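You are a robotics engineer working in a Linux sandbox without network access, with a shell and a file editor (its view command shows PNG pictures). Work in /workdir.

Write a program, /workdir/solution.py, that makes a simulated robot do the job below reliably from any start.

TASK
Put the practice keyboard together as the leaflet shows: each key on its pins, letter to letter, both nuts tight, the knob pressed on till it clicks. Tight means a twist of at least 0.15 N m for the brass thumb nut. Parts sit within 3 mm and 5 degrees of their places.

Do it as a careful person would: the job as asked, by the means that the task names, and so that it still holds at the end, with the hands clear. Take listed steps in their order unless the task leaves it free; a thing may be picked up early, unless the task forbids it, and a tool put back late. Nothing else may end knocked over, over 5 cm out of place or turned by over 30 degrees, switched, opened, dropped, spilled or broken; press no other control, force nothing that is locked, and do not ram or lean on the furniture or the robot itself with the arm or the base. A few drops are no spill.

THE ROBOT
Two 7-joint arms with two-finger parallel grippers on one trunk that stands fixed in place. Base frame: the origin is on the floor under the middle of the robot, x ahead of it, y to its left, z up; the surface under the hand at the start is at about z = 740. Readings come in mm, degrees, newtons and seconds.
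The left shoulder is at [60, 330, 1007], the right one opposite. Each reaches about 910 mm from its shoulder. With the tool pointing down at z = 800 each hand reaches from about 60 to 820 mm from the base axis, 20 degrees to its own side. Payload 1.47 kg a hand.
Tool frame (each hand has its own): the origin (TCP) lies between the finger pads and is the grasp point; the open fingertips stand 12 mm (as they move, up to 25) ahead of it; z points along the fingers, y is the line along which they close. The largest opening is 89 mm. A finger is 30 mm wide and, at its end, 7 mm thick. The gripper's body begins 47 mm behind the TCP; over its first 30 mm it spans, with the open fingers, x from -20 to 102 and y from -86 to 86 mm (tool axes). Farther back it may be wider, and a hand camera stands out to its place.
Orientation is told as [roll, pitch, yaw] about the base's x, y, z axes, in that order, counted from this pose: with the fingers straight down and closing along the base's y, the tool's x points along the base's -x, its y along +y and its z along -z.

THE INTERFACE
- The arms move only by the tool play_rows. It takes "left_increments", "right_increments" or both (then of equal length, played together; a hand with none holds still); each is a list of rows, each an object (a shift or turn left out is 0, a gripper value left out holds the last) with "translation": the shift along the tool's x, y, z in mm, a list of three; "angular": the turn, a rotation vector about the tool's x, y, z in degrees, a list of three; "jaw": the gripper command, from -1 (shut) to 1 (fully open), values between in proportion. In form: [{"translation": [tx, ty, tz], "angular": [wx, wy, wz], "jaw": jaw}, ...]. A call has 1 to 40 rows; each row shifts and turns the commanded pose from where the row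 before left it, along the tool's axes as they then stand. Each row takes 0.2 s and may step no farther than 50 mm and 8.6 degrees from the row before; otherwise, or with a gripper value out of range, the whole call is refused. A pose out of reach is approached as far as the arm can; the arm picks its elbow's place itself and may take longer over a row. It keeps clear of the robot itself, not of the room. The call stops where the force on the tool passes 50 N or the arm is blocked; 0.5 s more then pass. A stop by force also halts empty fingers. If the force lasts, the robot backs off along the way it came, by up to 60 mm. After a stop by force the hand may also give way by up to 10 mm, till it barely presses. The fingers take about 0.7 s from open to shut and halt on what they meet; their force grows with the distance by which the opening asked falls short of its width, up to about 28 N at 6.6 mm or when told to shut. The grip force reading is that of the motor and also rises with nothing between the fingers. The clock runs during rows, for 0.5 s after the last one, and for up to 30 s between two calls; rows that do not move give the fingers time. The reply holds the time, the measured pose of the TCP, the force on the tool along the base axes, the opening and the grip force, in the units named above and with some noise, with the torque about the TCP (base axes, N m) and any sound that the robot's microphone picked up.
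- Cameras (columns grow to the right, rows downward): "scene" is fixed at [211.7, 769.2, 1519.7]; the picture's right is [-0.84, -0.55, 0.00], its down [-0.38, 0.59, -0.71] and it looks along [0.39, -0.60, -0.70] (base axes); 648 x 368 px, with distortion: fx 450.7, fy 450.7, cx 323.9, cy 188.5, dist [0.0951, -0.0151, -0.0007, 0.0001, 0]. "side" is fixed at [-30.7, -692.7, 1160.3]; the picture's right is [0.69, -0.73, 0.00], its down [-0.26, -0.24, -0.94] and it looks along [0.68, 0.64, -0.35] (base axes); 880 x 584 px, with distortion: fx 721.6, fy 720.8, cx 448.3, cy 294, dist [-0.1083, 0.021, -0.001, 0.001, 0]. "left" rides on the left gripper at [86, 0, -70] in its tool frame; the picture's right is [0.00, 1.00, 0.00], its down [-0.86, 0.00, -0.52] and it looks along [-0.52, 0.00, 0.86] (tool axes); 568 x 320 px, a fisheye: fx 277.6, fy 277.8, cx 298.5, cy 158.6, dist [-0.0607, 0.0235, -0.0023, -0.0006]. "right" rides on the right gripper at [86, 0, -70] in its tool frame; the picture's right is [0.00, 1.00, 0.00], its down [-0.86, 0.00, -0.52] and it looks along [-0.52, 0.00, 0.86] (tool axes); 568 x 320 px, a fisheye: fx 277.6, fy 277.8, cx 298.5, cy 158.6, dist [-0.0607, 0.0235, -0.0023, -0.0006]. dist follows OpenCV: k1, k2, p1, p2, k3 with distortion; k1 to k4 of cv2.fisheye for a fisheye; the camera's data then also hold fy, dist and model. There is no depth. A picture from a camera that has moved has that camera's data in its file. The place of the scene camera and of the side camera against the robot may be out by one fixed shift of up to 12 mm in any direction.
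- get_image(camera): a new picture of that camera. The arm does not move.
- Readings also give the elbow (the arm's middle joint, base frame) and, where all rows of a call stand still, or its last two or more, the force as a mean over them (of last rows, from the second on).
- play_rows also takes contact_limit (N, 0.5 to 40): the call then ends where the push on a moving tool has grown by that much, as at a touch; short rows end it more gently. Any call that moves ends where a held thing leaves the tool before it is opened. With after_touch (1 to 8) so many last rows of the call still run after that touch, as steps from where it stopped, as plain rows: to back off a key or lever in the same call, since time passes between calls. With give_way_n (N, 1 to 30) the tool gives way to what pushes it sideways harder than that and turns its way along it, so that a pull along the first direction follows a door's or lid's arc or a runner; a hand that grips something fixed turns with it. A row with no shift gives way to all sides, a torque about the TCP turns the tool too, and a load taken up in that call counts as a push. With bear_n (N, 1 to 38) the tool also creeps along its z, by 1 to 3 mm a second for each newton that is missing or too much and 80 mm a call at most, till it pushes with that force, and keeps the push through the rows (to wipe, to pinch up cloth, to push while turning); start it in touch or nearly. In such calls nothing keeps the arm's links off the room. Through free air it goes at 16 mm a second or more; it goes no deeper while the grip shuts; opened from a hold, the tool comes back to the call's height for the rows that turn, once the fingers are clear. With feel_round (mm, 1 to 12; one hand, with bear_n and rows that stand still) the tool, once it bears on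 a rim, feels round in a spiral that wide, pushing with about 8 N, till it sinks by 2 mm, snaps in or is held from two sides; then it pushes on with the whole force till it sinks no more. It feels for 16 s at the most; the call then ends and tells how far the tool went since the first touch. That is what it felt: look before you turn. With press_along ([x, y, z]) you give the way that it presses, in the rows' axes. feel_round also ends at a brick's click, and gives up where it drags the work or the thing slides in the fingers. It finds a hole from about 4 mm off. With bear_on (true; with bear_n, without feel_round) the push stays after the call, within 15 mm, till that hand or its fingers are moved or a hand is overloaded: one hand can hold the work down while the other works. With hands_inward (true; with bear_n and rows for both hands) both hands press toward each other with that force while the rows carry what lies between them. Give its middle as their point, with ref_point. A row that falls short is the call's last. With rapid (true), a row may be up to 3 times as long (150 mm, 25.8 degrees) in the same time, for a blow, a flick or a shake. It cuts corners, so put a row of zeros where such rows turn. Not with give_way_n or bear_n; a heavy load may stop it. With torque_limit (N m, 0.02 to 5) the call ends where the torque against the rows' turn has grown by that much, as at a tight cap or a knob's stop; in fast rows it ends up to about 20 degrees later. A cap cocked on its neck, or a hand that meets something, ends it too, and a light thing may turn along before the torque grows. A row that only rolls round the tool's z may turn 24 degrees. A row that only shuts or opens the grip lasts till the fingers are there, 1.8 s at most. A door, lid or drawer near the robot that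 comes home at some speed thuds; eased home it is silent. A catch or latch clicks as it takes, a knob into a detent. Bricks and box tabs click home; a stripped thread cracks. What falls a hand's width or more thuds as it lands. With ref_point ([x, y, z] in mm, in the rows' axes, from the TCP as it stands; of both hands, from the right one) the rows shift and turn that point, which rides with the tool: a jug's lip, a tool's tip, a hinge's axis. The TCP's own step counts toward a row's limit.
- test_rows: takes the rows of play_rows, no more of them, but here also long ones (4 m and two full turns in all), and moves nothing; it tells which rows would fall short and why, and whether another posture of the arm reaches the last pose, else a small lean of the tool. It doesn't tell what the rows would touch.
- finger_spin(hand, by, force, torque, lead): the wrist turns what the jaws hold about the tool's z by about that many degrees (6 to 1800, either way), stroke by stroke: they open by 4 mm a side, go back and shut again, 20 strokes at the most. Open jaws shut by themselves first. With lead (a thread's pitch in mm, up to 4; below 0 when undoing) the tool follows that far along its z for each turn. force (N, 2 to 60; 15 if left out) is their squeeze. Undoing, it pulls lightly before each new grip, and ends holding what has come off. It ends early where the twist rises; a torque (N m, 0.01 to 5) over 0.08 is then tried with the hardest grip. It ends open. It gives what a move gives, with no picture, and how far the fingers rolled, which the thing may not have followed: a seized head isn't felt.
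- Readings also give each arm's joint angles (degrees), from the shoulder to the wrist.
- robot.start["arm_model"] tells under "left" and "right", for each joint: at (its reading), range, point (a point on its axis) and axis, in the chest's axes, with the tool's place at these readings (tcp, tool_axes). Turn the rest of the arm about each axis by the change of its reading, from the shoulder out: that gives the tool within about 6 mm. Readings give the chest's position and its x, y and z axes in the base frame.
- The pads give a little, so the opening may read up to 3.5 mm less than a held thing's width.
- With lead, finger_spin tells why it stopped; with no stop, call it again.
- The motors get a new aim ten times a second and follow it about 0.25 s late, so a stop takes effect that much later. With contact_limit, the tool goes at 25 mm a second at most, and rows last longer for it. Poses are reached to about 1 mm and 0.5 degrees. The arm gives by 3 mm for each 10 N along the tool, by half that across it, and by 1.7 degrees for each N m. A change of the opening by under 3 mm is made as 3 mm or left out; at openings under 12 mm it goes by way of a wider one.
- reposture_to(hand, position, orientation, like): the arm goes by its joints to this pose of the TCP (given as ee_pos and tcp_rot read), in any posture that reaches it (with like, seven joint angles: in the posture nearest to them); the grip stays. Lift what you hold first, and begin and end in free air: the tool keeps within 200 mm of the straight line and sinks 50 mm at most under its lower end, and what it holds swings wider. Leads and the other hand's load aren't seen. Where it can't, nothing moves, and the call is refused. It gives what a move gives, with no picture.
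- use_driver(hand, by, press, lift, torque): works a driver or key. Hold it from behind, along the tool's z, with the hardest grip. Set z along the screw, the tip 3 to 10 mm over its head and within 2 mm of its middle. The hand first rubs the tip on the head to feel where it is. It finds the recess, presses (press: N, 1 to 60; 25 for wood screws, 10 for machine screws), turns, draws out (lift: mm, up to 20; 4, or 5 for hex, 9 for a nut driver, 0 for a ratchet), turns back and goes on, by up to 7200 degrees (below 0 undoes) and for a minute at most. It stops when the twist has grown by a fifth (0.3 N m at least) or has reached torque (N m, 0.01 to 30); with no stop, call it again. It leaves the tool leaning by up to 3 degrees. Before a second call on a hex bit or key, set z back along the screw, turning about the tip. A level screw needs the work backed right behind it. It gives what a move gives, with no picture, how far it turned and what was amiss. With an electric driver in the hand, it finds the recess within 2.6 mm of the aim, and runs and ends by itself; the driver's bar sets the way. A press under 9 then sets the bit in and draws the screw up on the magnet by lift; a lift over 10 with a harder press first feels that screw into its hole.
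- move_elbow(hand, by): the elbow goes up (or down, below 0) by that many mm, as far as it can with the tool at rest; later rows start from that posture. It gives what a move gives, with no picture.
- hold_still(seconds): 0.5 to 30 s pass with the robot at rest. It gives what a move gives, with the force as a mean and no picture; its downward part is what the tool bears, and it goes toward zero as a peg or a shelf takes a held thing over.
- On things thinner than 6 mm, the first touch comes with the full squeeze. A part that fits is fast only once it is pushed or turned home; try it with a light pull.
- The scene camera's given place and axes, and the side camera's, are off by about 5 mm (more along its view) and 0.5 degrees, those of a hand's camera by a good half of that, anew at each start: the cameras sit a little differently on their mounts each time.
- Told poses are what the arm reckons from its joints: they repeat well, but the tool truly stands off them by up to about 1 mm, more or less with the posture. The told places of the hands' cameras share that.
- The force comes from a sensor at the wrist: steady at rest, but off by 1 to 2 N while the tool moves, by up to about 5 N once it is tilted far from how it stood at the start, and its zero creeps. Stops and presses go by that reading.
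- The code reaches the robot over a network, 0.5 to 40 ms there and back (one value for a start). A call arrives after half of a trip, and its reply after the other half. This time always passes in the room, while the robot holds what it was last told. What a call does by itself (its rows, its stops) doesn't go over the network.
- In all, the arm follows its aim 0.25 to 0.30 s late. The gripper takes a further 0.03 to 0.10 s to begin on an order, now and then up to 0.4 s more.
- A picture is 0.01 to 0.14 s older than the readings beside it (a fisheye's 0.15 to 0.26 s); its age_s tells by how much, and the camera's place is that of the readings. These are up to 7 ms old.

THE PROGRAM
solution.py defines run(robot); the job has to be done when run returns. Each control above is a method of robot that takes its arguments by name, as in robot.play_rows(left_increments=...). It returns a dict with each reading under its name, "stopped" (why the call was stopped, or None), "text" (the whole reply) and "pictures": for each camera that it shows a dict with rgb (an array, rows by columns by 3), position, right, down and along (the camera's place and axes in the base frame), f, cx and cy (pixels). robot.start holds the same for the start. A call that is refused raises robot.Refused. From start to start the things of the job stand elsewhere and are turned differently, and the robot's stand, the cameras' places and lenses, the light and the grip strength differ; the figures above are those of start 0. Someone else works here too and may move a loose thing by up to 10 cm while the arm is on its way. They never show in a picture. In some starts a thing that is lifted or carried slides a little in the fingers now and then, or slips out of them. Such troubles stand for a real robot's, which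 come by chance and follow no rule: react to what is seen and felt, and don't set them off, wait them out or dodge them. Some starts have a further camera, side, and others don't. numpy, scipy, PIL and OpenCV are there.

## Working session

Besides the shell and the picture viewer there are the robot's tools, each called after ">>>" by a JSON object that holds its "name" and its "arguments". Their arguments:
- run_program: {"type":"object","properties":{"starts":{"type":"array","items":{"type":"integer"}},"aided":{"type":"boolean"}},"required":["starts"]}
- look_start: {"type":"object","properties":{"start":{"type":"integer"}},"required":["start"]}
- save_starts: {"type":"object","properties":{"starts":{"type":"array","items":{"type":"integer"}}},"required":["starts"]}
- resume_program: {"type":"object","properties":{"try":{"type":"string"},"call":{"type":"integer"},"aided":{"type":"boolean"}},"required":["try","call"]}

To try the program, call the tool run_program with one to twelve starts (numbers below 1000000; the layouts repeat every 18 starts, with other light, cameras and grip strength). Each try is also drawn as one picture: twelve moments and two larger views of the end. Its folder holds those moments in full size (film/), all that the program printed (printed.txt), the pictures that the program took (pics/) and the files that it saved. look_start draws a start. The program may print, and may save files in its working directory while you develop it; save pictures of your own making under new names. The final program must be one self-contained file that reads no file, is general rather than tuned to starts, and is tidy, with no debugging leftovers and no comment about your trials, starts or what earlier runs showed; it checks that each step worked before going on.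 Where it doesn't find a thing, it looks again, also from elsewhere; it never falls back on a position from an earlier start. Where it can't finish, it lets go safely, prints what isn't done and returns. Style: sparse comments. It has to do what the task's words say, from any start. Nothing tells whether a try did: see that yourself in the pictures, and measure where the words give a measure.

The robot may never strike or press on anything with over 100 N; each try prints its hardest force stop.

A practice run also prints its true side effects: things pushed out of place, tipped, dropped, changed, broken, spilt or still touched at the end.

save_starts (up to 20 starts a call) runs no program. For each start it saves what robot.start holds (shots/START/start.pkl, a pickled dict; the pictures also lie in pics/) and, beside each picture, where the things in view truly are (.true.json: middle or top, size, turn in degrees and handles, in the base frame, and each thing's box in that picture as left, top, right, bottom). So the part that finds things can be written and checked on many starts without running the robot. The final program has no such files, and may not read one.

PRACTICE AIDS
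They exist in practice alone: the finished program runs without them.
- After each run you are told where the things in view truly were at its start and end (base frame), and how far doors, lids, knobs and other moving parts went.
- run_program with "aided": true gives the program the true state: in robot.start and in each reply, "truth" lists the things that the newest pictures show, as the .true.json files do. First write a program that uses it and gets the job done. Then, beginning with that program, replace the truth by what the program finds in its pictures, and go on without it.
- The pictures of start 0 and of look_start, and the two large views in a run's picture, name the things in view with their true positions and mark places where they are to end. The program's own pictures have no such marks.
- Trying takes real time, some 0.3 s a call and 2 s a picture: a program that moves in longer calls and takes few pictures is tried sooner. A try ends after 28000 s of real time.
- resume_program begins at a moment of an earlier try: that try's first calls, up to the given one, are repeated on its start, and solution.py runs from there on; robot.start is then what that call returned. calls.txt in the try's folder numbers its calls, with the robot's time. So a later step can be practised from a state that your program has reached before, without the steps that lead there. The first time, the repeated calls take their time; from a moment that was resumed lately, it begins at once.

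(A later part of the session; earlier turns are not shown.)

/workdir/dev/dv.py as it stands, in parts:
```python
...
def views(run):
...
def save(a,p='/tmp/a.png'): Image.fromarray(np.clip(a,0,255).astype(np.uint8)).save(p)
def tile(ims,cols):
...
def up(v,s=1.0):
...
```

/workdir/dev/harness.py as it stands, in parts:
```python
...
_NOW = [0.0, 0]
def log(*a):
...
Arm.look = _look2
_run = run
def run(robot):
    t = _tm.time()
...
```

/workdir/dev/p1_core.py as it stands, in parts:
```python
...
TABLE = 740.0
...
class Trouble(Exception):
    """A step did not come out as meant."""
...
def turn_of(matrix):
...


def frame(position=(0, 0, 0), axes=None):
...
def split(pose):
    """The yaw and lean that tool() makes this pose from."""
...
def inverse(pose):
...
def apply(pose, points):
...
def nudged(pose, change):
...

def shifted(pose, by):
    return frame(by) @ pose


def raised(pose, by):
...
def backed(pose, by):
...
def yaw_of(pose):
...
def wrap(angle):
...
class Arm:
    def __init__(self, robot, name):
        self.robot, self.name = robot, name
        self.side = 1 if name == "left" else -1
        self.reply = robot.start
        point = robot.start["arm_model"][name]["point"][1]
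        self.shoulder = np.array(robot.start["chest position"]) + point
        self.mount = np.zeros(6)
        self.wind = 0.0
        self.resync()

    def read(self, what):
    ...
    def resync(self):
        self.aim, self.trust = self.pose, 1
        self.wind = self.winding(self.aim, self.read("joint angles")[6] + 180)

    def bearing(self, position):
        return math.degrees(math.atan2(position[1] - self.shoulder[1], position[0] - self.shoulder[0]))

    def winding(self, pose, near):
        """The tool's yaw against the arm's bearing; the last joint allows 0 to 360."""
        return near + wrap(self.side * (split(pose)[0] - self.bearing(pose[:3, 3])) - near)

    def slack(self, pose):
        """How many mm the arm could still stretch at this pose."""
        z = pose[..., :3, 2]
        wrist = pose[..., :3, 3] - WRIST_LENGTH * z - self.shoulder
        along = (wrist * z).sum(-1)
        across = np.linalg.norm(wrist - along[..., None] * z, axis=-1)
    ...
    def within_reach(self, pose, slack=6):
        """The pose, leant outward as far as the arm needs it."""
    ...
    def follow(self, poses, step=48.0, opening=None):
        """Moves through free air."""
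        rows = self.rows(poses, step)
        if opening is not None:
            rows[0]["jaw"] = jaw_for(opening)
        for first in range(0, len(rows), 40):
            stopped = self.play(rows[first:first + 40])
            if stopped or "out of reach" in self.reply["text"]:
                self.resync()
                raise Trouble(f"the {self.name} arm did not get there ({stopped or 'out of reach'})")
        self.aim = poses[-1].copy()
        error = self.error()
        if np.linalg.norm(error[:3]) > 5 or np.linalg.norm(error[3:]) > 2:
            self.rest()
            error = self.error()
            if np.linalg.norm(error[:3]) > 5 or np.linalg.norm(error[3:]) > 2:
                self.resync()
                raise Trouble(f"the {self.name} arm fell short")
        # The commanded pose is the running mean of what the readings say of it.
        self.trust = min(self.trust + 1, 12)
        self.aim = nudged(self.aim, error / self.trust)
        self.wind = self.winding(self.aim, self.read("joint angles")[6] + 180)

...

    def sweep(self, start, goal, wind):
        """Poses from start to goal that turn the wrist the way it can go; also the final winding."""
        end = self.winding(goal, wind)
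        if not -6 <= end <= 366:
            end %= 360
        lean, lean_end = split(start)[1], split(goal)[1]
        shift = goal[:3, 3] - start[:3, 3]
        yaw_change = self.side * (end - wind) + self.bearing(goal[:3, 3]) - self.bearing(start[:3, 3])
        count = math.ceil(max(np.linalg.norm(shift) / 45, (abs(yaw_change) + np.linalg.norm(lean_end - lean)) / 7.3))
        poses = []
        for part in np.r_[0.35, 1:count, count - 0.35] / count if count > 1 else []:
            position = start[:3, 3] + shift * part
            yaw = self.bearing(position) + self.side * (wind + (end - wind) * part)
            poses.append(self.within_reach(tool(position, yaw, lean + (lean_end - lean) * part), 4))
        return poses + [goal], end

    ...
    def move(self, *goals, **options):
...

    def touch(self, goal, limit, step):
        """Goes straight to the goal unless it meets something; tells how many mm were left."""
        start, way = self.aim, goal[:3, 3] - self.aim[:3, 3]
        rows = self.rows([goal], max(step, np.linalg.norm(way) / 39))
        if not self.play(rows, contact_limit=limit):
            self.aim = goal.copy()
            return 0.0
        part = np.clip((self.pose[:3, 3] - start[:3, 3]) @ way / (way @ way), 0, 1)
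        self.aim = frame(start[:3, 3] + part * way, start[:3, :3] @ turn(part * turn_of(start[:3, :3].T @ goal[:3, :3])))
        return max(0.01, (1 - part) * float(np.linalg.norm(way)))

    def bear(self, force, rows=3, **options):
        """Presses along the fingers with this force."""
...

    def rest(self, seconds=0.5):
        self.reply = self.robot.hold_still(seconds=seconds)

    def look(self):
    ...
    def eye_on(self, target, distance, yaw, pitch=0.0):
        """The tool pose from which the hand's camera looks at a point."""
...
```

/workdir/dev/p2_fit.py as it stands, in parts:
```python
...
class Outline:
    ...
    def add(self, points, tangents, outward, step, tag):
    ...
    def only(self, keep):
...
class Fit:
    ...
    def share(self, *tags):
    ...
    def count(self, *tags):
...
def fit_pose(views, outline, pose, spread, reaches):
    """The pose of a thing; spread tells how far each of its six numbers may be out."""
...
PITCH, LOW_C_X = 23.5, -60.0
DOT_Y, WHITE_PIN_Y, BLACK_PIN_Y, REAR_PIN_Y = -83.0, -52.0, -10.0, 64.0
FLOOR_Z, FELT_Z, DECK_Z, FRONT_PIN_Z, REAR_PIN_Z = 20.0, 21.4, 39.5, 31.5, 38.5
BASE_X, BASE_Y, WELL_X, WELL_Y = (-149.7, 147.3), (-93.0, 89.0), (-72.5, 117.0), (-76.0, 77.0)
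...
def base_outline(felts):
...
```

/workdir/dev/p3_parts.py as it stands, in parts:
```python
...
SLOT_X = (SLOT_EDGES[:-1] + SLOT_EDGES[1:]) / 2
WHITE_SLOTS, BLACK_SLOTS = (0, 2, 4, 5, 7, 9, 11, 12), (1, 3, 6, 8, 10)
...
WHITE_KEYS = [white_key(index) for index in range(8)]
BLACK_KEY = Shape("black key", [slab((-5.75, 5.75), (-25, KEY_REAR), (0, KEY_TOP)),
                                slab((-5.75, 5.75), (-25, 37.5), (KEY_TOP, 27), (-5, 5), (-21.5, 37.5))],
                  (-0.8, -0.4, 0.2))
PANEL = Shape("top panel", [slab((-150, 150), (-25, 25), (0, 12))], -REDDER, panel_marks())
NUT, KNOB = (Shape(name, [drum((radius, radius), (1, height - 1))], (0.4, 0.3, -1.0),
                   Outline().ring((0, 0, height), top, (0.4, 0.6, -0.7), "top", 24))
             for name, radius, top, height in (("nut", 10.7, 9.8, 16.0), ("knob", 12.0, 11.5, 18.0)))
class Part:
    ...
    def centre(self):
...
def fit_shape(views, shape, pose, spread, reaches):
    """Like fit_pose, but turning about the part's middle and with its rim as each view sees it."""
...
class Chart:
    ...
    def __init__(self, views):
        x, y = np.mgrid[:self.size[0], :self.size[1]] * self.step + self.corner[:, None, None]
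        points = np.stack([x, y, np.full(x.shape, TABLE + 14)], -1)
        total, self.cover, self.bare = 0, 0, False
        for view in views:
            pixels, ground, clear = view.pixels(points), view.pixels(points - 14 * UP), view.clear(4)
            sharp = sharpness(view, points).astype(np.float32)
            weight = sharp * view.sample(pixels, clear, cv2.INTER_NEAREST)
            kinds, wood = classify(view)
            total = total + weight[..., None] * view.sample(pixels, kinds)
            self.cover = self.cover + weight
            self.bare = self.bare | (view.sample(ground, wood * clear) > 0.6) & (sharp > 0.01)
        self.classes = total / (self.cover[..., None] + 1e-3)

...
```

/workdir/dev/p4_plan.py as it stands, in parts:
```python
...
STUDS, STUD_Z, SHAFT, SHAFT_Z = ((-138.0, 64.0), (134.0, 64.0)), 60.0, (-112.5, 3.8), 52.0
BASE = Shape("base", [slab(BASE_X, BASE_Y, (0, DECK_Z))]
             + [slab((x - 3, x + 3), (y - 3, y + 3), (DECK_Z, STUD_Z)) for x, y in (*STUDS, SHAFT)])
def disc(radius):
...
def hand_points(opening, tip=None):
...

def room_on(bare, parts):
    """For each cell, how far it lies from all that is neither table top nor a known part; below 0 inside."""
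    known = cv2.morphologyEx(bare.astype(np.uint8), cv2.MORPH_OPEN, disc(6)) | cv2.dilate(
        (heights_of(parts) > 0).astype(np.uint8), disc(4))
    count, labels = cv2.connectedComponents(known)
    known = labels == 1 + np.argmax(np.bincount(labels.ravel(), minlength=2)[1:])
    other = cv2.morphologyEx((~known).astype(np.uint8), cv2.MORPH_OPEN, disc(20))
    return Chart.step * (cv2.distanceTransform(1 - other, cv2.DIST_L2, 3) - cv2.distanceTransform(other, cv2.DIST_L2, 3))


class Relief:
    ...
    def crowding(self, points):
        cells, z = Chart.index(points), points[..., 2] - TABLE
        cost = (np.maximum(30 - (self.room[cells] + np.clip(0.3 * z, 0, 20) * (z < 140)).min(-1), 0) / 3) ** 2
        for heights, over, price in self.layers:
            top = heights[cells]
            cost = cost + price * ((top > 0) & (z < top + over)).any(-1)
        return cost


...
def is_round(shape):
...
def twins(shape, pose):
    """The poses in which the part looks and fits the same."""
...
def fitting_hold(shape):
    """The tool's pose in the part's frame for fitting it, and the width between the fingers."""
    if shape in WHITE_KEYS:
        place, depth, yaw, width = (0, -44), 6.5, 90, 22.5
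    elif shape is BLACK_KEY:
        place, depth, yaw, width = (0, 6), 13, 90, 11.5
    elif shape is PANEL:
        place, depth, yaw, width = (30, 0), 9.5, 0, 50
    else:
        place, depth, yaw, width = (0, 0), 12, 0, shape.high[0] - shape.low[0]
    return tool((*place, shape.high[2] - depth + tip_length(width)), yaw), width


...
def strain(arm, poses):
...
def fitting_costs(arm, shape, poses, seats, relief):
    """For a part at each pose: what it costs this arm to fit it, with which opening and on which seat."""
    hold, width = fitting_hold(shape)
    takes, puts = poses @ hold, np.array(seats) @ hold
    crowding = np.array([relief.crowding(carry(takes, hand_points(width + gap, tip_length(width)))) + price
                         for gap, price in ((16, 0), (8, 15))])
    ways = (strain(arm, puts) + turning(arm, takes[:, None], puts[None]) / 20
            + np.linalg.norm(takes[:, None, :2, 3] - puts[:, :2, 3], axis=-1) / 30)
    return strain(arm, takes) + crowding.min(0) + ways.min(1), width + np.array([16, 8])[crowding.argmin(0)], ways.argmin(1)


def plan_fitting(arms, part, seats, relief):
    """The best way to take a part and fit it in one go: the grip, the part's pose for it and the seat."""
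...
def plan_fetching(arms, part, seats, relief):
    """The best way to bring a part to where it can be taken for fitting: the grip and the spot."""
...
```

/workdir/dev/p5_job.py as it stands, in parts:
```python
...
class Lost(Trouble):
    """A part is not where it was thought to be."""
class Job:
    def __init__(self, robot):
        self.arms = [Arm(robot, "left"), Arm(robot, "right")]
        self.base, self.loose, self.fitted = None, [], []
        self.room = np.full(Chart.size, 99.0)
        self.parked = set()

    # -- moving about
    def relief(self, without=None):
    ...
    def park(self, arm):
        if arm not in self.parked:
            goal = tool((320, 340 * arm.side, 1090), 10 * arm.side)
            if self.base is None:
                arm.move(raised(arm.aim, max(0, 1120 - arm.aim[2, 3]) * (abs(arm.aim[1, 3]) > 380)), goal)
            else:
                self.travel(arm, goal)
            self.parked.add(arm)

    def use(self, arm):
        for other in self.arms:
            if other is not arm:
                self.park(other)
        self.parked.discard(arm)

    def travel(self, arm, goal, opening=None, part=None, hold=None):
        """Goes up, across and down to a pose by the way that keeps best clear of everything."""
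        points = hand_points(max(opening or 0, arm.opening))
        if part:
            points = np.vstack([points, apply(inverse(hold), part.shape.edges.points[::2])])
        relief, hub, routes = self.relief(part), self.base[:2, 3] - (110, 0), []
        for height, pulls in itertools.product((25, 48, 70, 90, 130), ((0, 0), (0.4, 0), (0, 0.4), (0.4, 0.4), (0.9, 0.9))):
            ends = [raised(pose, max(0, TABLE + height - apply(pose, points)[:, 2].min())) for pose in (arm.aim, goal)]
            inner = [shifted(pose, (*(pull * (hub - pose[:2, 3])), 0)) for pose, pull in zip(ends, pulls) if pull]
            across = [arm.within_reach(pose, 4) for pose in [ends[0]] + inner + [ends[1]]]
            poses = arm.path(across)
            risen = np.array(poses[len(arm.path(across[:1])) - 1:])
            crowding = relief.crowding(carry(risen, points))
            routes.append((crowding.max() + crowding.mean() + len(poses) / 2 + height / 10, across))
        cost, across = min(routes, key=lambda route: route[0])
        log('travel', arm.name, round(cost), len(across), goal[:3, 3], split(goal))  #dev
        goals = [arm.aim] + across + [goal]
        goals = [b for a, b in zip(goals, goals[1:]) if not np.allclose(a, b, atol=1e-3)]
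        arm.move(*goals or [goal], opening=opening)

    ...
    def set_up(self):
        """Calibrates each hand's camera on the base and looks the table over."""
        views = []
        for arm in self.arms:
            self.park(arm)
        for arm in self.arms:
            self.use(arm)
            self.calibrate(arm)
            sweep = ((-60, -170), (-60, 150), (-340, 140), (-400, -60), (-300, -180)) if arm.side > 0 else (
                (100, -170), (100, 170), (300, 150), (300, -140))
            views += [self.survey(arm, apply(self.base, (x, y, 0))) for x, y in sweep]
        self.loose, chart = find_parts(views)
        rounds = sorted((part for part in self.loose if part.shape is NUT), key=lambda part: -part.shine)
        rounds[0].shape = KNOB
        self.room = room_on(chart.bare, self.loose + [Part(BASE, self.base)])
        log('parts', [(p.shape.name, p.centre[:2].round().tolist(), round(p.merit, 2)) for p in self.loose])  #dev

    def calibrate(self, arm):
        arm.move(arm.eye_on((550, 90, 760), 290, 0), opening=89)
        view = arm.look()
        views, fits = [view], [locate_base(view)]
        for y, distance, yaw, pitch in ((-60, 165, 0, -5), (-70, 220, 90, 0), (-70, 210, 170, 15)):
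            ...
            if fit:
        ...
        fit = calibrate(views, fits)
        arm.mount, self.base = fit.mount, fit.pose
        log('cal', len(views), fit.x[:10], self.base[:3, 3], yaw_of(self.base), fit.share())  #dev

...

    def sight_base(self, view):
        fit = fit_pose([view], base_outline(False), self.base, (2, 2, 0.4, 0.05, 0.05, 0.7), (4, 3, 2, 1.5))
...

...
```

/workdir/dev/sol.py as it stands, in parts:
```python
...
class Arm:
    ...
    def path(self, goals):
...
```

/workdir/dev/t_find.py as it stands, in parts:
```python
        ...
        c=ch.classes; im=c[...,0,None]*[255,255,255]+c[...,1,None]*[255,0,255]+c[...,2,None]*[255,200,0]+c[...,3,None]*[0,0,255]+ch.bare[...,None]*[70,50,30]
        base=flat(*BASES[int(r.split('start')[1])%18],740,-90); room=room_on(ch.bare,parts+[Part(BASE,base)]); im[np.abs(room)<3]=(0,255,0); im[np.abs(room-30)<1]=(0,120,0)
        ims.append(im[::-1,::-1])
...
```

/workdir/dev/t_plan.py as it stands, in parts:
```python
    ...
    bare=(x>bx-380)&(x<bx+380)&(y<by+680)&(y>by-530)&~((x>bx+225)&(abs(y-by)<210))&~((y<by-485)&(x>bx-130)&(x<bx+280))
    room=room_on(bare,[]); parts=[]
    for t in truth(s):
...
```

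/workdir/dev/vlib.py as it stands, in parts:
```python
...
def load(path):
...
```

View /workdir/runs/007_start0/film.png

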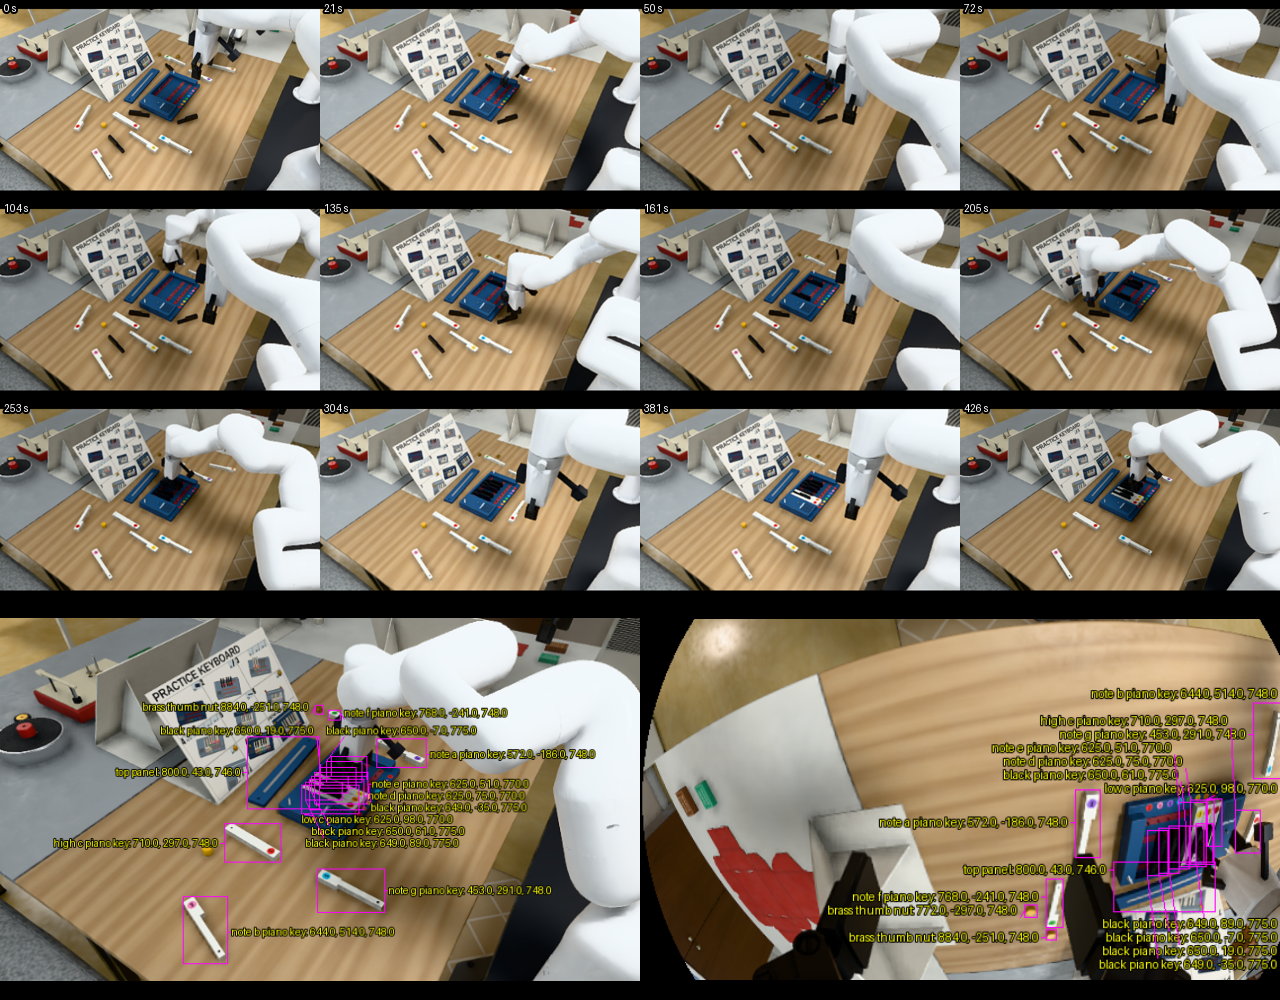

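```bash
cd /workdir/dev; tail -12 ../runs/007_start0/log.txt | cut -c1-200; cat > /tmp/m.py <<'E'
import sys; sys.path.insert(0,'/workdir/dev')
from dv import *
V=views(sys.argv[1])
save(tile([up(V[int(i)]) for i in sys.argv[2:]],3))
E
python3 /tmp/m.py 007_start0 17 18 19 34 35 36 44 45 46 47 56 58
```

```text
[250 402] weight [ 0.7  0.1 -0.4] [-0.03  0.11  0.02] 22.4
[250 402] travel left 36 2 [579.99  50.95 828.98] (-0.10203854265529602, array([ 0., -0.]))
[254 416] view 56 left
[254 416] base [-0.66  0.16  0.34 -0.    0.    0.15] 128 70 1.0
[254 416] held [-0.32 -0.01  0.76  0.35 -0.1  -0.08] 87 0.93 [0.07 0.34 0.34 0.43 0.45 0.05]
[254 416] slip [ 0.3  -0.73 -1.43] [-1.03 -0.02 -0.19] 22.4
[257 420] down 0.0 [ 0.6  0.2 -0.3] [-0.03  0.11  0.02] [-0.49  0.11 -0.28  0.2  -0.1   0.05]
[259 422] view 57 left
[259 422] held [ 0.04  0.31  0.49  0.36  0.06 -0.1 ] 76 0.84 [0.07 0.3  0.34 0.4  0.45 0.04]
[264 426] view 58 left
[264 426] seated [ 0.34 -0.03  0.71 -0.45 -0.02 -0.34] 144 0.98 [0.07 0.25 0.35 0.17 0.48 0.04]
[264 426] real 793.8677690029144 cpu 28.886493966
```

View /tmp/a.png

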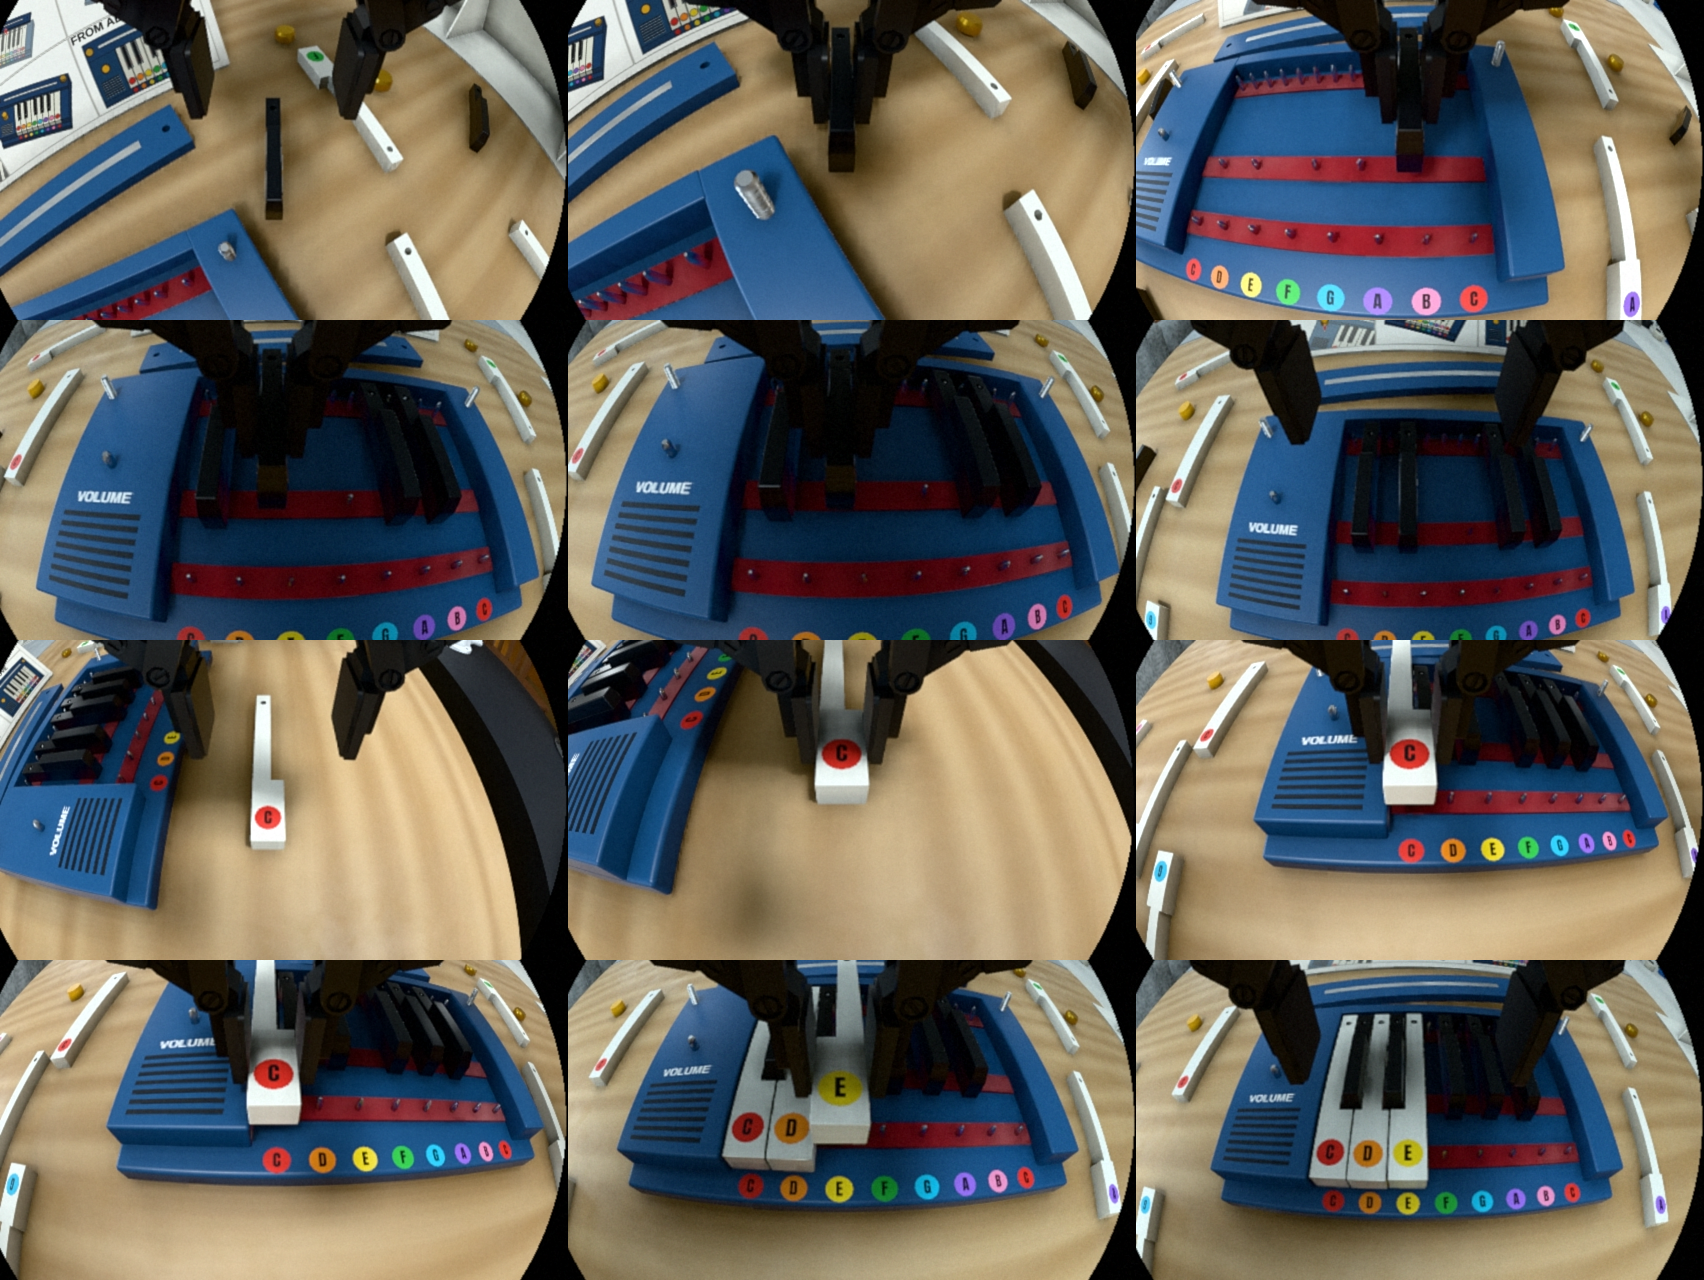

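```bash
cd /workdir/runs/007_start0; sed -n '138,146p;190,210p' mycalls.txt | cut -c1-420; grep -n "travel" log.txt | sed -n '1,60p' | cut -c1-60 | tr '\n' ';'
```

```text
138 221.6 play_rows {'left_increments': 38} [630.4, 60.2, 825.4] [0.1, 0.1, 0.0] [0.3, 0.1, -0.1] [-0.03, 0.04, 0.01] 12.0 27.4 [-132.5, -44.0, 149.6, 83.2, 24.1, 59.5, -168.2] [238.9, 173.9, 1186.1] 
139 222.6 hold_still {'seconds': 0.5}  
140 222.6 get_image {'camera': 'left'}  taken
141 223.3 play_rows {'left_increments': 1} [630.9, 60.8, 825.2] [0.1, 0.1, 0.0] [0.4, 0.4, 0.0] [-0.08, 0.06, 0.02] 12.0 27.9 [-132.6, -44.2, 149.6, 83.0, 24.1, 59.5, -168.3] [240.0, 173.9, 1186.2] 
142 225.4 play_rows {'left_increments': 13, 'contact_limit': 3} [630.7, 60.9, 814.1] [0.1, 0.1, 0.0] [0.2, 0.1, -0.1] [-0.02, 0.06, 0.02] 12.0 28.0 [-132.6, -45.1, 149.7, 83.5, 24.8, 58.3, -168.6] [241.1, 172.2, 1182.1] stopped in row 8 (left hand): the force on the tool changed by as much as was asked; the commanded pose now lies on the row's line, as far along as the tool got
143 226.4 hold_still {'seconds': 0.5}  
144 227.4 hold_still {'seconds': 0.5}  
145 227.4 get_image {'camera': 'left'}  taken
146 228.9 play_rows {'left_increments': 1} [630.7, 60.7, 814.2] [0.1, 0.1, 0.0] [0.3, 0.0, 0.0] [-0.02, 0.05, 0.02] 18.7 0.0 [-132.6, -45.0, 149.7, 83.5, 24.8, 58.3, -168.6] [241.1, 172.2, 1182.1] 
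190 304.2 play_rows {'left_increments': 13} [319.6, 340.0, 1090.1] [-0.2, -0.1, 10.1] [0.3, -0.1, 0.0] [-0.02, 0.04, 0.01] 35.9 0.1 [-0.6, -42.5, -1.1, 132.4, -0.6, 90.0, -171.3] [-99.0, 329.0, 1259.1] 
191 310.6 play_rows {'right_increments': 28} [455.9, 117.3, 846.7] [-0.2, 0.0, -89.7] [-0.1, -0.3, -0.3] [0.05, 0.0, 0.0] 59.5 0.1 [46.9, 31.6, 1.8, 93.9, -0.9, 54.7, -41.3] [194.1, -184.1, 1229.0] 
192 311.6 hold_still {'seconds': 0.5}  
193 311.6 get_image {'camera': 'right'}  taken
194 312.7 play_rows {'right_increments': 2} [457.6, 111.0, 789.3] [-0.3, 0.0, -89.7] [0.2, -0.2, -0.2] [0.02, 0.04, 0.0] 38.5 0.0 [47.8, 36.1, 0.1, 96.8, 0.2, 47.3, -42.5] [203.9, -170.9, 1213.0] 
195 314.1 play_rows {'right_increments': 4, 'contact_limit': 4} [457.7, 111.3, 776.0] [-0.3, 0.0, -89.7] [0.2, 0.1, -0.2] [-0.02, 0.05, 0.0] 38.5 0.0 [47.7, 37.5, 0.2, 96.9, 0.1, 45.8, -42.4] [208.0, -166.8, 1207.1] 
196 315.0 play_rows {'right_increments': 1} [457.7, 111.4, 776.3] [0.2, 0.3, -89.7] [-0.1, 0.1, 0.2] [0.01, -0.02, 0.0] 22.4 27.9 [47.8, 37.2, 0.2, 97.6, 0.0, 44.9, -42.3] [207.1, -168.0, 1208.9] 
197 316.0 hold_still {'seconds': 0.5}  
198 316.0 get_image {'camera': 'right'}  taken
199 317.0 play_rows {'right_increments': 2} [457.6, 110.9, 787.9] [0.1, 0.3, -89.7] [0.3, -0.1, -0.5] [0.02, 0.05, 0.0] 22.4 27.7 [47.7, 35.9, 0.3, 97.5, -0.1, 46.3, -42.3] [203.9, -170.9, 1214.0] 
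200 318.0 hold_still {'seconds': 0.5}  
201 322.6 play_rows {'right_increments': 20} [579.7, 100.0, 831.5] [0.2, 0.0, 0.0] [0.0, 0.1, -0.1] [-0.02, -0.01, 0.01] 22.4 27.9 [29.7, 50.3, 16.2, 66.6, -13.6, 64.7, -133.9] [277.0, -189.8, 1155.0] 
202 323.6 hold_still {'seconds': 0.5}  
203 323.6 get_image {'camera': 'right'}  taken
204 324.4 play_rows {'right_increments': 1} [578.8, 99.4, 828.5] [0.2, 0.0, 0.3] [0.1, 0.0, -0.7] [-0.01, 0.04, -0.01] 22.4 27.9 [29.6, 50.3, 16.3, 67.1, -13.7, 64.3, -134.1] [277.1, -190.0, 1154.9] 
205 326.8 play_rows {'right_increments': 13, 'contact_limit': 3} [578.9, 100.1, 815.9] [0.2, 0.0, 0.3] [0.4, 0.2, -0.5] [-0.03, 0.06, -0.01] 22.4 27.7 [30.9, 51.0, 14.1, 67.6, -12.1, 62.7, -134.8] [276.1, -186.0, 1152.1] stopped in row 10 (right hand): the force on the tool changed by as much as was asked; the commanded pose now lies on the row's line, as far along as the tool got
206 327.8 hold_still {'seconds': 0.5}  
207 328.8 hold_still {'seconds': 0.5}  
208 328.8 get_image {'camera': 'right'}  taken
209 329.8 play_rows {'right_increments': 1} [579.2, 98.8, 815.7] [0.2, 0.1, 0.3] [0.0, -0.1, -0.5] [0.01, 0.01, 0.0] 28.9 0.0 [30.7, 50.9, 14.1, 67.8, -12.1, 62.6, -134.9] [276.1, -186.0, 1152.1] 
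210 330.9 play_rows {'right_increments': 2} [578.3, 99.4, 871.4] [0.2, 0.0, 0.3] [-0.1, 0.2, -0.1] [-0.02, -0.01, 0.0] 28.9 0.0 [30.7, 47.6, 15.0, 64.4, -11.6, 69.3, -135.2] [268.9, -190.0, 1167.0] 
11:[29 44] travel left 6 2 [ 320.  340. 1090.] (9.9999999999;23:[54 83] travel right 8 2 [ 733.79 -147.78  848.49] (-29.7;30:[64 107] travel right 14 2 [629.83 -34.75 824.48] (-0.102;41:[77 122] travel right 387 4 [ 320. -340. 1090.] (-9.99999;42:[78 128] travel left 689 4 [465.01 123.12 848.8 ] (54.223;49:[88 141] travel left 14 3 [630.05  88.46 824.48] (-0.1020;60:[101 156] travel left 689 4 [ 320.  340. 1090.] (9.999999;61:[102 161] travel right 376 3 [ 675.2  -366.03  848.97] (-;68:[112 174] travel right 16 2 [629.88  -7.89 824.48] (-0.10;79:[125 189] travel right 387 4 [ 320. -340. 1090.] (-9.9999;80:[126 195] travel left 665 4 [700.66 239.54 848.74] (-157.;87:[137 213] travel left 26 2 [630.    60.26 824.48] (-0.102;98:[150 232] travel left 16 2 [680.13 414.51 849.1 ] (166.56;105:[160 246] travel left 24 2 [629.93  18.97 824.48] (-0.10;117:[173 263] travel left 76 2 [823.08 457.21 828.33] (-32.3;124:[184 284] travel left 32 2 [458.   128.66 781.65] (-90.0;127:[188 292] travel left 667 4 [ 320.  340. 1090.] (9.99999;128:[190 304] travel right 384 4 [458.   116.   844.63] (-90;135:[200 318] travel right 16 2 [580.07  97.95 828.98] (-0.1;146:[213 333] travel right 28 2 [ 452.81 -333.58  844.75] (8;153:[224 352] travel right 34 2 [580.03  74.45 828.98] (-0.1;164:[238 376] travel right 389 4 [ 320. -340. 1090.] (-9.999;165:[239 381] travel left 661 3 [531.19 352.28 844.82] (-3.7;172:[250 402] travel left 36 2 [579.99  50.95 828.98] (-0.10;
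```

```bash
cd /workdir/dev; python3 - <<'E'
s=open('p1_core.py').read()
a=s.index('        error = self.error()\n        if np.linalg.norm(error[:3]) > 5'); b=s.index('    def sweep(')
s=s[:a]+'''        self.wind = self.winding(self.aim, self.read("joint angles")[6] + 180)
        if self.astray():
            self.rest()
            if self.astray():
                self.resync()
                raise Trouble(f"the {self.name} arm fell short")

    def error(self):
        return difference(self.aim, self.pose)

    def astray(self):
        return not within(self.error(), 6, 2)

'''+s[b:]
s=s.replace('''    def rest(self, seconds=0.5):
        self.reply = self.robot.hold_still(seconds=seconds)
''','''    def rest(self):
        """Waits till the arm stands; the commanded pose is the running mean of what the readings then say of it."""
        self.reply = self.robot.hold_still(seconds=0.5)
        if not self.astray():
            self.trust = min(self.trust + 1, 8)
            self.aim = nudged(self.aim, self.error() / self.trust)
''')
s=s.replace('''    def touch(self, goal, limit, step):''','''    def settle(self, goal):
        """Moves to a pose nearby and corrects till the readings agree with it."""
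        self.move(goal)
        for _ in range(3):
            error = difference(self.pose, goal)
            if within(error * (1, 1, 0.4, 0.5, 0.5, 1), 0.35, 0.17):
                break
            self.follow([nudged(self.aim, 0.85 * error)])

    def touch(self, goal, limit, step):''')
s=s.replace('''def shifted(pose, by):''','''def difference(pose, other):
    """The change that nudges one pose into the other."""
    change = inverse(pose) @ other
    return np.r_[change[:3, 3], turn_of(change[:3, :3])]


def within(change, mm, degrees):
    return np.linalg.norm(change[:3]) <= mm and np.linalg.norm(change[3:6]) <= degrees


def shifted(pose, by):''')
open('p1_core.py','w').write(s)

s=open('p2_fit.py').read()
s=s.replace("FLOOR_Z, FELT_Z, DECK_Z, FRONT_PIN_Z, REAR_PIN_Z = 20.0, 21.4, 39.5, 31.5, 38.5","FLOOR_Z, FELT_Z, SEAT_Z, DECK_Z = 20.0, 21.4, 22.0, 39.5")
open('p2_fit.py','w').write(s)

s=open('p3_parts.py').read()
s=s.replace("(-0.8, -0.4, 0.2))","(-0.5, -0.3, -0.3))")
s=s.replace("total, self.cover, self.bare = 0, 0, False","total, self.cover, self.bare = 0, 0, False")
open('p3_parts.py','w').write(s)

s=open('p4_plan.py').read()
s=s.replace('''def room_on(bare, parts):
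    """For each cell, how far it lies from all that is neither table top nor a known part; below 0 inside."""
    known = cv2.morphologyEx(bare.astype(np.uint8), cv2.MORPH_OPEN, disc(6)) | cv2.dilate(''','''def room_on(bare, cover, parts):
    """For each cell, how far it lies from all that was seen to be neither table top nor a part; below 0 inside."""
    known = cv2.morphologyEx(bare.astype(np.uint8), cv2.MORPH_OPEN, disc(6)) | cv2.dilate(''')
s=s.replace("cv2.morphologyEx((~known).astype(np.uint8), cv2.MORPH_OPEN, disc(20))","cv2.morphologyEx((~known & (cover > 0.01)).astype(np.uint8), cv2.MORPH_OPEN, disc(20))")
s=s.replace("(self.room[cells] + np.clip(0.3 * z, 0, 20) * (z < 140)).min(-1)","(self.room[cells] + np.clip(0.3 * z, 0, 20) * (z < 140) + 999 * (z > 320)).min(-1)")
s=s.replace("place, depth, yaw, width = (0, 6), 13, 90, 11.5","place, depth, yaw, width = (0, 14), 13, 90, 11.5")
s=s.replace("(30, 0), 9.5, 0, 50","(40, 0), 9.5, 0, 50")
s=s.replace('''    return strain(arm, takes) + crowding.min(0)''','''    return strain(arm, takes) + 20 * arm.parked + crowding.min(0)''')
open('p4_plan.py','w').write(s)
s=open('p1_core.py').read()
s=s.replace("        self.wind = 0.0\n","        self.parked = False\n")
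open('p1_core.py','w').write(s)

s=open('p5_job.py').read()
s=s.replace("        self.parked = set()\n","        self.tight = []\n")
s=s.replace("if arm not in self.parked:","if not arm.parked:").replace("self.parked.add(arm)","arm.parked = True").replace("self.parked.discard(arm)","arm.parked = False")
s=s.replace("room_on(chart.bare, self.loose","room_on(chart.bare, chart.cover, self.loose")
s=s.replace("arm.mount, self.base = fit.mount, fit.pose","arm.mount, arm.base, self.base = fit.mount, fit.pose, fit.pose")
s=s.replace("        log('travel', arm.name, round(cost), len(across), goal[:3, 3], split(goal))  #dev\n","        if cost > 100: log('travel', arm.name, round(cost), len(across), goal[:3, 3])  #dev\n")
s=s.replace("[(p.shape.name, p.centre[:2].round().tolist(), round(p.merit, 2)) for p in self.loose])","*[f'{p.shape.name}{p.centre[:2].round()}{p.merit:.2f}' for p in self.loose])")
a=s.index("    def sight_base(")
s=s[:a]+'''    def sight_base(self, arm, view):
        felts = not any(part.shape in WHITE_KEYS for part in self.fitted)
        outline = base_outline(felts)
        outline = outline.only((outline.tags != "felt") | (outline.points[:, 1] < -30))
        fit = fit_pose([view], outline, arm.base, (2, 2, 0.4, 0.05, 0.05, 0.7), (4, 3, 2, 1.5))
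        log('base', fit.x, fit.count('dot'), fit.count('slot'), round(fit.share(), 2))  #dev
        return fit.pose

    def sight_held(self, view, shape, hold):
        """The tool's pose in the frame of the part that it holds."""
        spread = (1.5, 0.4, 1, 0.3, 1.5, 0.4) if shape is PANEL else (1.5, 0.5, 1, 0.1, 0.1, 0.01) if is_round(shape) else (
            0.4, 1.5, 0.7, 1, 0.3, 0.4)
        fit = fit_shape([view], shape, view.tool @ inverse(hold), spread, ((4, 3), (2, 1.5)))
        log('held', fit.x, fit.count(), round(fit.share(), 2), fit.doubt)  #dev
        return inverse(fit.pose) @ view.tool

    # -- taking and laying down

    def take(self, part, grip):
        arm = grip.arm
        self.use(arm)
        self.travel(arm, arm.within_reach(backed(part.pose @ grip.before, 60)), max(60, grip.opening))
        view = arm.look()
        fit = fit_shape([view], part.shape, part.pose, (4, 4, 0.3, 0.01, 0.01, 0.01 if is_round(part.shape) else 3),
                        ((8, 5), (3, 2, 1.5)))
        log('take', part.shape.name, fit.x, fit.count(), round(fit.share(), 2))  #dev
        if fit.share() < 0.3:
            raise Lost(f"the {part.shape.name} is not where it was")
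        part.pose = fit.pose
        goal = part.pose @ grip.before
        clear = part.shape.high[2] + TABLE + 6 - apply(goal, hand_points(grip.opening))[:, 2].min()
        arm.move(backed(goal, clear + 15), backed(goal, clear), opening=grip.opening)
        left = arm.touch(goal, 4, 4)
        width = arm.grip(0)
        off = difference(goal, arm.pose)
        hold = nudged(grip.after, off * (1, 0, 1, 0, 1, 0))
        log('gripped', left, width, arm.read('finger_force'), arm.read('ft_force'), off)  #dev
        if part.shape is PANEL or is_round(part.shape): arm.rest(); log('before', arm.read('ft_force'), arm.read('moment')); self.sight_held(arm.look(), part.shape, hold)  #dev
        arm.follow([raised(arm.aim, 12)], 6)
        if part.shape is PANEL: arm.rest(); log('weight', arm.read('ft_force'), arm.read('moment'), arm.opening)  #dev
        return hold

    def lay(self, part, grip, hold, spot):
        arm, goal = grip.arm, spot @ hold
        self.travel(arm, raised(goal, 10), part=part, hold=hold)
        left = arm.touch(raised(goal, -1), 2, 2)
        log('laid', left, arm.opening)  #dev
        arm.grip(grip.width + 14)
        arm.move(backed(arm.aim, 40))
        part.pose = spot

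    def fetch(self, part, seats):
        grip, spot = plan_fetching(self.arms, part, seats, self.relief(part))
        log('fetch', part.shape.name, grip.arm.name, grip.cost, grip.before[:3, 3], split(grip.before), spot[:3, 3], yaw_of(spot))  #dev
        self.lay(part, grip, self.take(part, grip), spot)

    # -- fitting

    def fit(self, shape, places):
        """Fits one part of this shape at one of these places on the base."""
        for _ in range(3):
            seats = [seat for place in places for seat in self.seats(shape, place)]
            plans = [(part, *plan_fitting(self.arms, part, seats, self.relief(part))) for part in self.loose if part.shape is shape]
            part, grip, pose, seat = min(plans, key=lambda plan: plan[1].cost)
            log('plan', shape.name, part.centre, grip.arm.name, round(grip.cost), grip.opening)  #dev
            if grip.cost < 150:
                break
            self.fetch(part, seats)
        part.pose = pose
        local = inverse(self.base) @ seat
        hold = self.take(part, grip)
        (self.fit_panel if shape is PANEL else self.fit_nut if shape is NUT else self.fit_knob if shape is KNOB
         else self.fit_key)(part, grip, hold, local)
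        part.pose, part.place = self.base @ local, min(places, key=lambda place: math.dist(place, local[:3, 3]))
        self.loose.remove(part)
        self.fitted.append(part)

    def seats(self, shape, place):
        seats = twins(shape, self.base @ frame(place))
        return [seat for seat in seats if abs(wrap(yaw_of(seat))) < 20] if is_round(shape) else seats

    def hover(self, part, grip, hold, local, offset):
        arm = grip.arm
        self.travel(arm, arm.base @ shifted(local, offset) @ hold, part=part, hold=hold)
        view = arm.look()
        now = self.sight_held(view, part.shape, hold)
        log('slip', difference(hold, now), arm.opening)  #dev
        return (arm.base if is_round(part.shape) else self.sight_base(arm, view)) @ local, now

    def lower(self, arm, goal, height, limit=3):
        arm.settle(raised(goal, height))
        log('settled', difference(raised(goal, height), arm.pose), arm.error())  #dev
        for _ in range(3):
            left = arm.touch(raised(arm.aim, goal[2, 3] - arm.pose[2, 3]), limit, 2)
            off = difference(goal, arm.pose)
            log('down', round(left, 1), off, arm.read('ft_force'), arm.read('moment'))  #dev
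            if left < 1.5:
                break
            arm.follow([raised(arm.aim, 3)])
            arm.settle(raised(goal, left + 3))
        return left

    def fit_key(self, part, grip, hold, local):
        arm, white = grip.arm, part.shape is not BLACK_KEY
        seat, now = self.hover(part, grip, hold, local, (0, 0, 32) if white else (0, -26, 32))
        change = difference(hold, now)
        hold = nudged(hold, change * (0.6, 0.7, 0, 0, 0, 0.7) if white else change * (0.5, 0, 0, 0, 0, 0))
        self.lower(arm, raised(seat, 7.5 if white else -0.5) @ hold, 22 if white else 21)
        arm.grip(grip.width + 7)
        arm.move(raised(arm.aim, 20))
        arm.move(shifted(arm.aim, (0 if white else -30, 0, 30)), opening=80)
        view = arm.look()
        fit = fit_shape([view], part.shape, self.sight_base(arm, view) @ local, (1, 2, 3, 2, 0.5, 0.7), ((4, 3), (2, 1.5)))
        log('seated', fit.x, fit.count(), round(fit.share(), 2), fit.doubt)  #dev

    def fit_panel(self, part, grip, hold, local):
        arm = grip.arm
        seat, now = self.hover(part, grip, hold, local, (0, -90, 32))
        hold = nudged(hold, difference(hold, now) * (0.7, 0.7, 0, 0, 1, 0.7))
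        arm.move(raised(seat, 30) @ hold)
        left = self.lower(arm, raised(seat, 8) @ hold, 16, 4)
        self.sight_held(arm.look(), part.shape, hold)  #dev
        if left > 4:
            arm.bear(6, feel_round=3)
            log('felt', arm.pose[:3, 3], arm.reply['text'][-300:])  #dev
        arm.grip(grip.width + 10)
        arm.move(raised(arm.aim, 20))
        arm.move(arm.eye_on(seat[:3, 3] - (30, 0, 0), 220, 0), opening=89)
        view = arm.look()
        fit = fit_shape([view], part.shape, self.sight_base(arm, view) @ local, (2, 2, 5, 1, 2, 0.7), ((6, 4), (2, 1.5)))
        log('seated', fit.x, fit.count(), round(fit.share(), 2), fit.doubt)  #dev

    def fit_nut(self, part, grip, hold, local):
        arm = grip.arm
        seat, now = self.hover(part, grip, hold, local, (0, 0, 25))
        goal = seat @ hold
        arm.settle(raised(goal, 13))
        left = arm.touch(raised(arm.aim, -13), 3, 1)
        log('nut down', left, difference(goal, arm.pose))  #dev
        arm.look()
        arm.bear(8, feel_round=3)
        log('felt', difference(goal, arm.pose), arm.reply['text'][-300:])  #dev
        for _ in range(3):
            arm.reply = arm.robot.finger_spin(hand=arm.name, by=1800, force=15, torque=0.22, lead=1.0)
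            arm.resync()
            log('spun', difference(goal, arm.pose), arm.opening, arm.reply['stopped'], arm.reply['text'][-400:])  #dev
            if arm.reply['stopped'] or 'twist' in arm.reply['text']: break
        arm.look()
        arm.move(raised(arm.aim, 50), opening=60)
        arm.look()

    def fit_knob(self, part, grip, hold, local):
        arm = grip.arm
        seat, now = self.hover(part, grip, hold, local, (0, 0, 28))
        goal = seat @ hold
        arm.settle(raised(goal, 17))
        left = arm.touch(raised(arm.aim, -17), 3, 1)
        log('knob down', left, difference(goal, arm.pose))  #dev
        arm.look()
        arm.bear(30, feel_round=3)
        log('felt', difference(goal, arm.pose), arm.read('ft_force'), arm.reply['text'][-300:])  #dev
        arm.look()
        arm.grip(40)
        arm.move(raised(arm.aim, 50), opening=60)
        arm.look()

    def steps(self):
        yield BLACK_KEY, [(SLOT_X[slot], 0, SEAT_Z) for slot in BLACK_SLOTS]
        for index, shape in enumerate(WHITE_KEYS):
            yield shape, [(LOW_C_X + index * PITCH, 0, SEAT_Z)]
        yield PANEL, [(*np.mean(STUDS, 0), DECK_Z)]
        yield NUT, [(*stud, DECK_Z + 12) for stud in STUDS]
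        yield KNOB, [(*SHAFT, DECK_Z)]

    def assemble(self):
        for shape, places in self.steps():
            while places := [place for place in places if all(part.place != place for part in self.fitted)]:
                self.fit(shape, places)
                checkpoint(self)  #dev


def run(robot):
    job = Job(robot)
    if not restore(job):  #dev
        job.set_up()
    checkpoint(job)  #dev
    job.assemble()
'''
open('p5_job.py','w').write(s)

s=open('harness.py').read()
s=s.replace("_run = run\n",'''SHAPES = {s.name: s for s in WHITE_KEYS + [BLACK_KEY, PANEL, NUT, KNOB, BASE]}
RESUME = None
def checkpoint(job):
    part = lambda p: {k: (v.name if k == 'shape' else v) for k, v in vars(p).items() if k != 'views'}
    d = {k: v for k, v in vars(job).items() if k not in ('arms', 'loose', 'fitted', 'views')}
    d['parts'] = [[part(p) for p in l] for l in (job.loose, job.fitted)]
    d['armstate'] = [{k: v for k, v in vars(a).items() if k not in ('robot', 'reply')} for a in job.arms]
    import gzip
    _pk.dump(d, gzip.open(f'state_{_NOW[1]}.pkl', 'wb')); log('checkpoint', _NOW[1])
def restore(job):
    if not RESUME: return False
    import gzip
    d = _pk.load(gzip.open(f'/workdir/runs/{RESUME[0]}/state_{RESUME[1]}.pkl', 'rb')); _NOW[1] = RESUME[1]
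    for a, st in zip(job.arms, d.pop('armstate')): vars(a).update(st)
    for l, ps in zip((job.loose, job.fitted), d.pop('parts')):
        for st in ps:
            p = Part(SHAPES[st.pop('shape')], st['pose']); vars(p).update(st); l.append(p)
    vars(job).update(d)
    return True
_run = run
''')
open('harness.py','w').write(s)
E
cat > mk.sh <<'E'
cd /workdir/dev; cat p[0-9]*.py harness.py > ../solution.py
[ -n "$1" ] && echo "RESUME = ('$1', $2)" >> ../solution.py
python3 -m py_compile ../solution.py; python3 -m pyflakes ../solution.py 2>/dev/null | head
E
sed -i 's/room_on(ch.bare,/room_on(ch.bare,ch.cover,/' t_find.py; sed -i 's/room_on(bare,\[\])/room_on(bare,1.0+0*x,[])/' t_plan.py
sh mk.sh; python3 t_plan.py 3; python3 t_find.py 006_start20 006_start30; head -5 ../runs/007_start0/calls.txt | cut -c1-200; wc -l ../runs/007_start0/calls.txt
```

```text
3
   1s
   B[832. 456.] d1088 f46 l at[ 5. 67.] sk0 ln[-8.  0.] >[626. 360.]
006_start20 | 12.7 | MISS black piano key [576.0, -103.0, 753.0] | MISS note b piano key [723.0, 415.0, 748.0] | top panel d0.7 a-0.1 m0.49 w1.00 0.00 | nut d0.1 a0.0 m0.70 w1.00 0.67 | nut d0.7 a0.0 m0.64 w1.00 0.82 | EXTRA nut [664. 529.] m0.67 w1.00 1.19 | EXTRA black key [220. 789.] m0.59 w0.59 0.00 | EXTRA B [746. 414.] m0.47 w0.99 0.00
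006_start30 | 11.9 | black key d2.6 a-0.6 m0.95 w0.90 0.00 | nut d2.2 a0.0 m0.70 w1.00 0.93 | nut d2.1 a0.0 m0.56 w1.00 0.60 | EXTRA nut [730. 458.] m0.50 w1.00 1.14
1 2.2 s play_rows
2 4.3 s play_rows
3 6.9 s play_rows
4 7.9 s hold_still
5 7.9 s get_image
264 ../runs/007_start0/calls.txt
```

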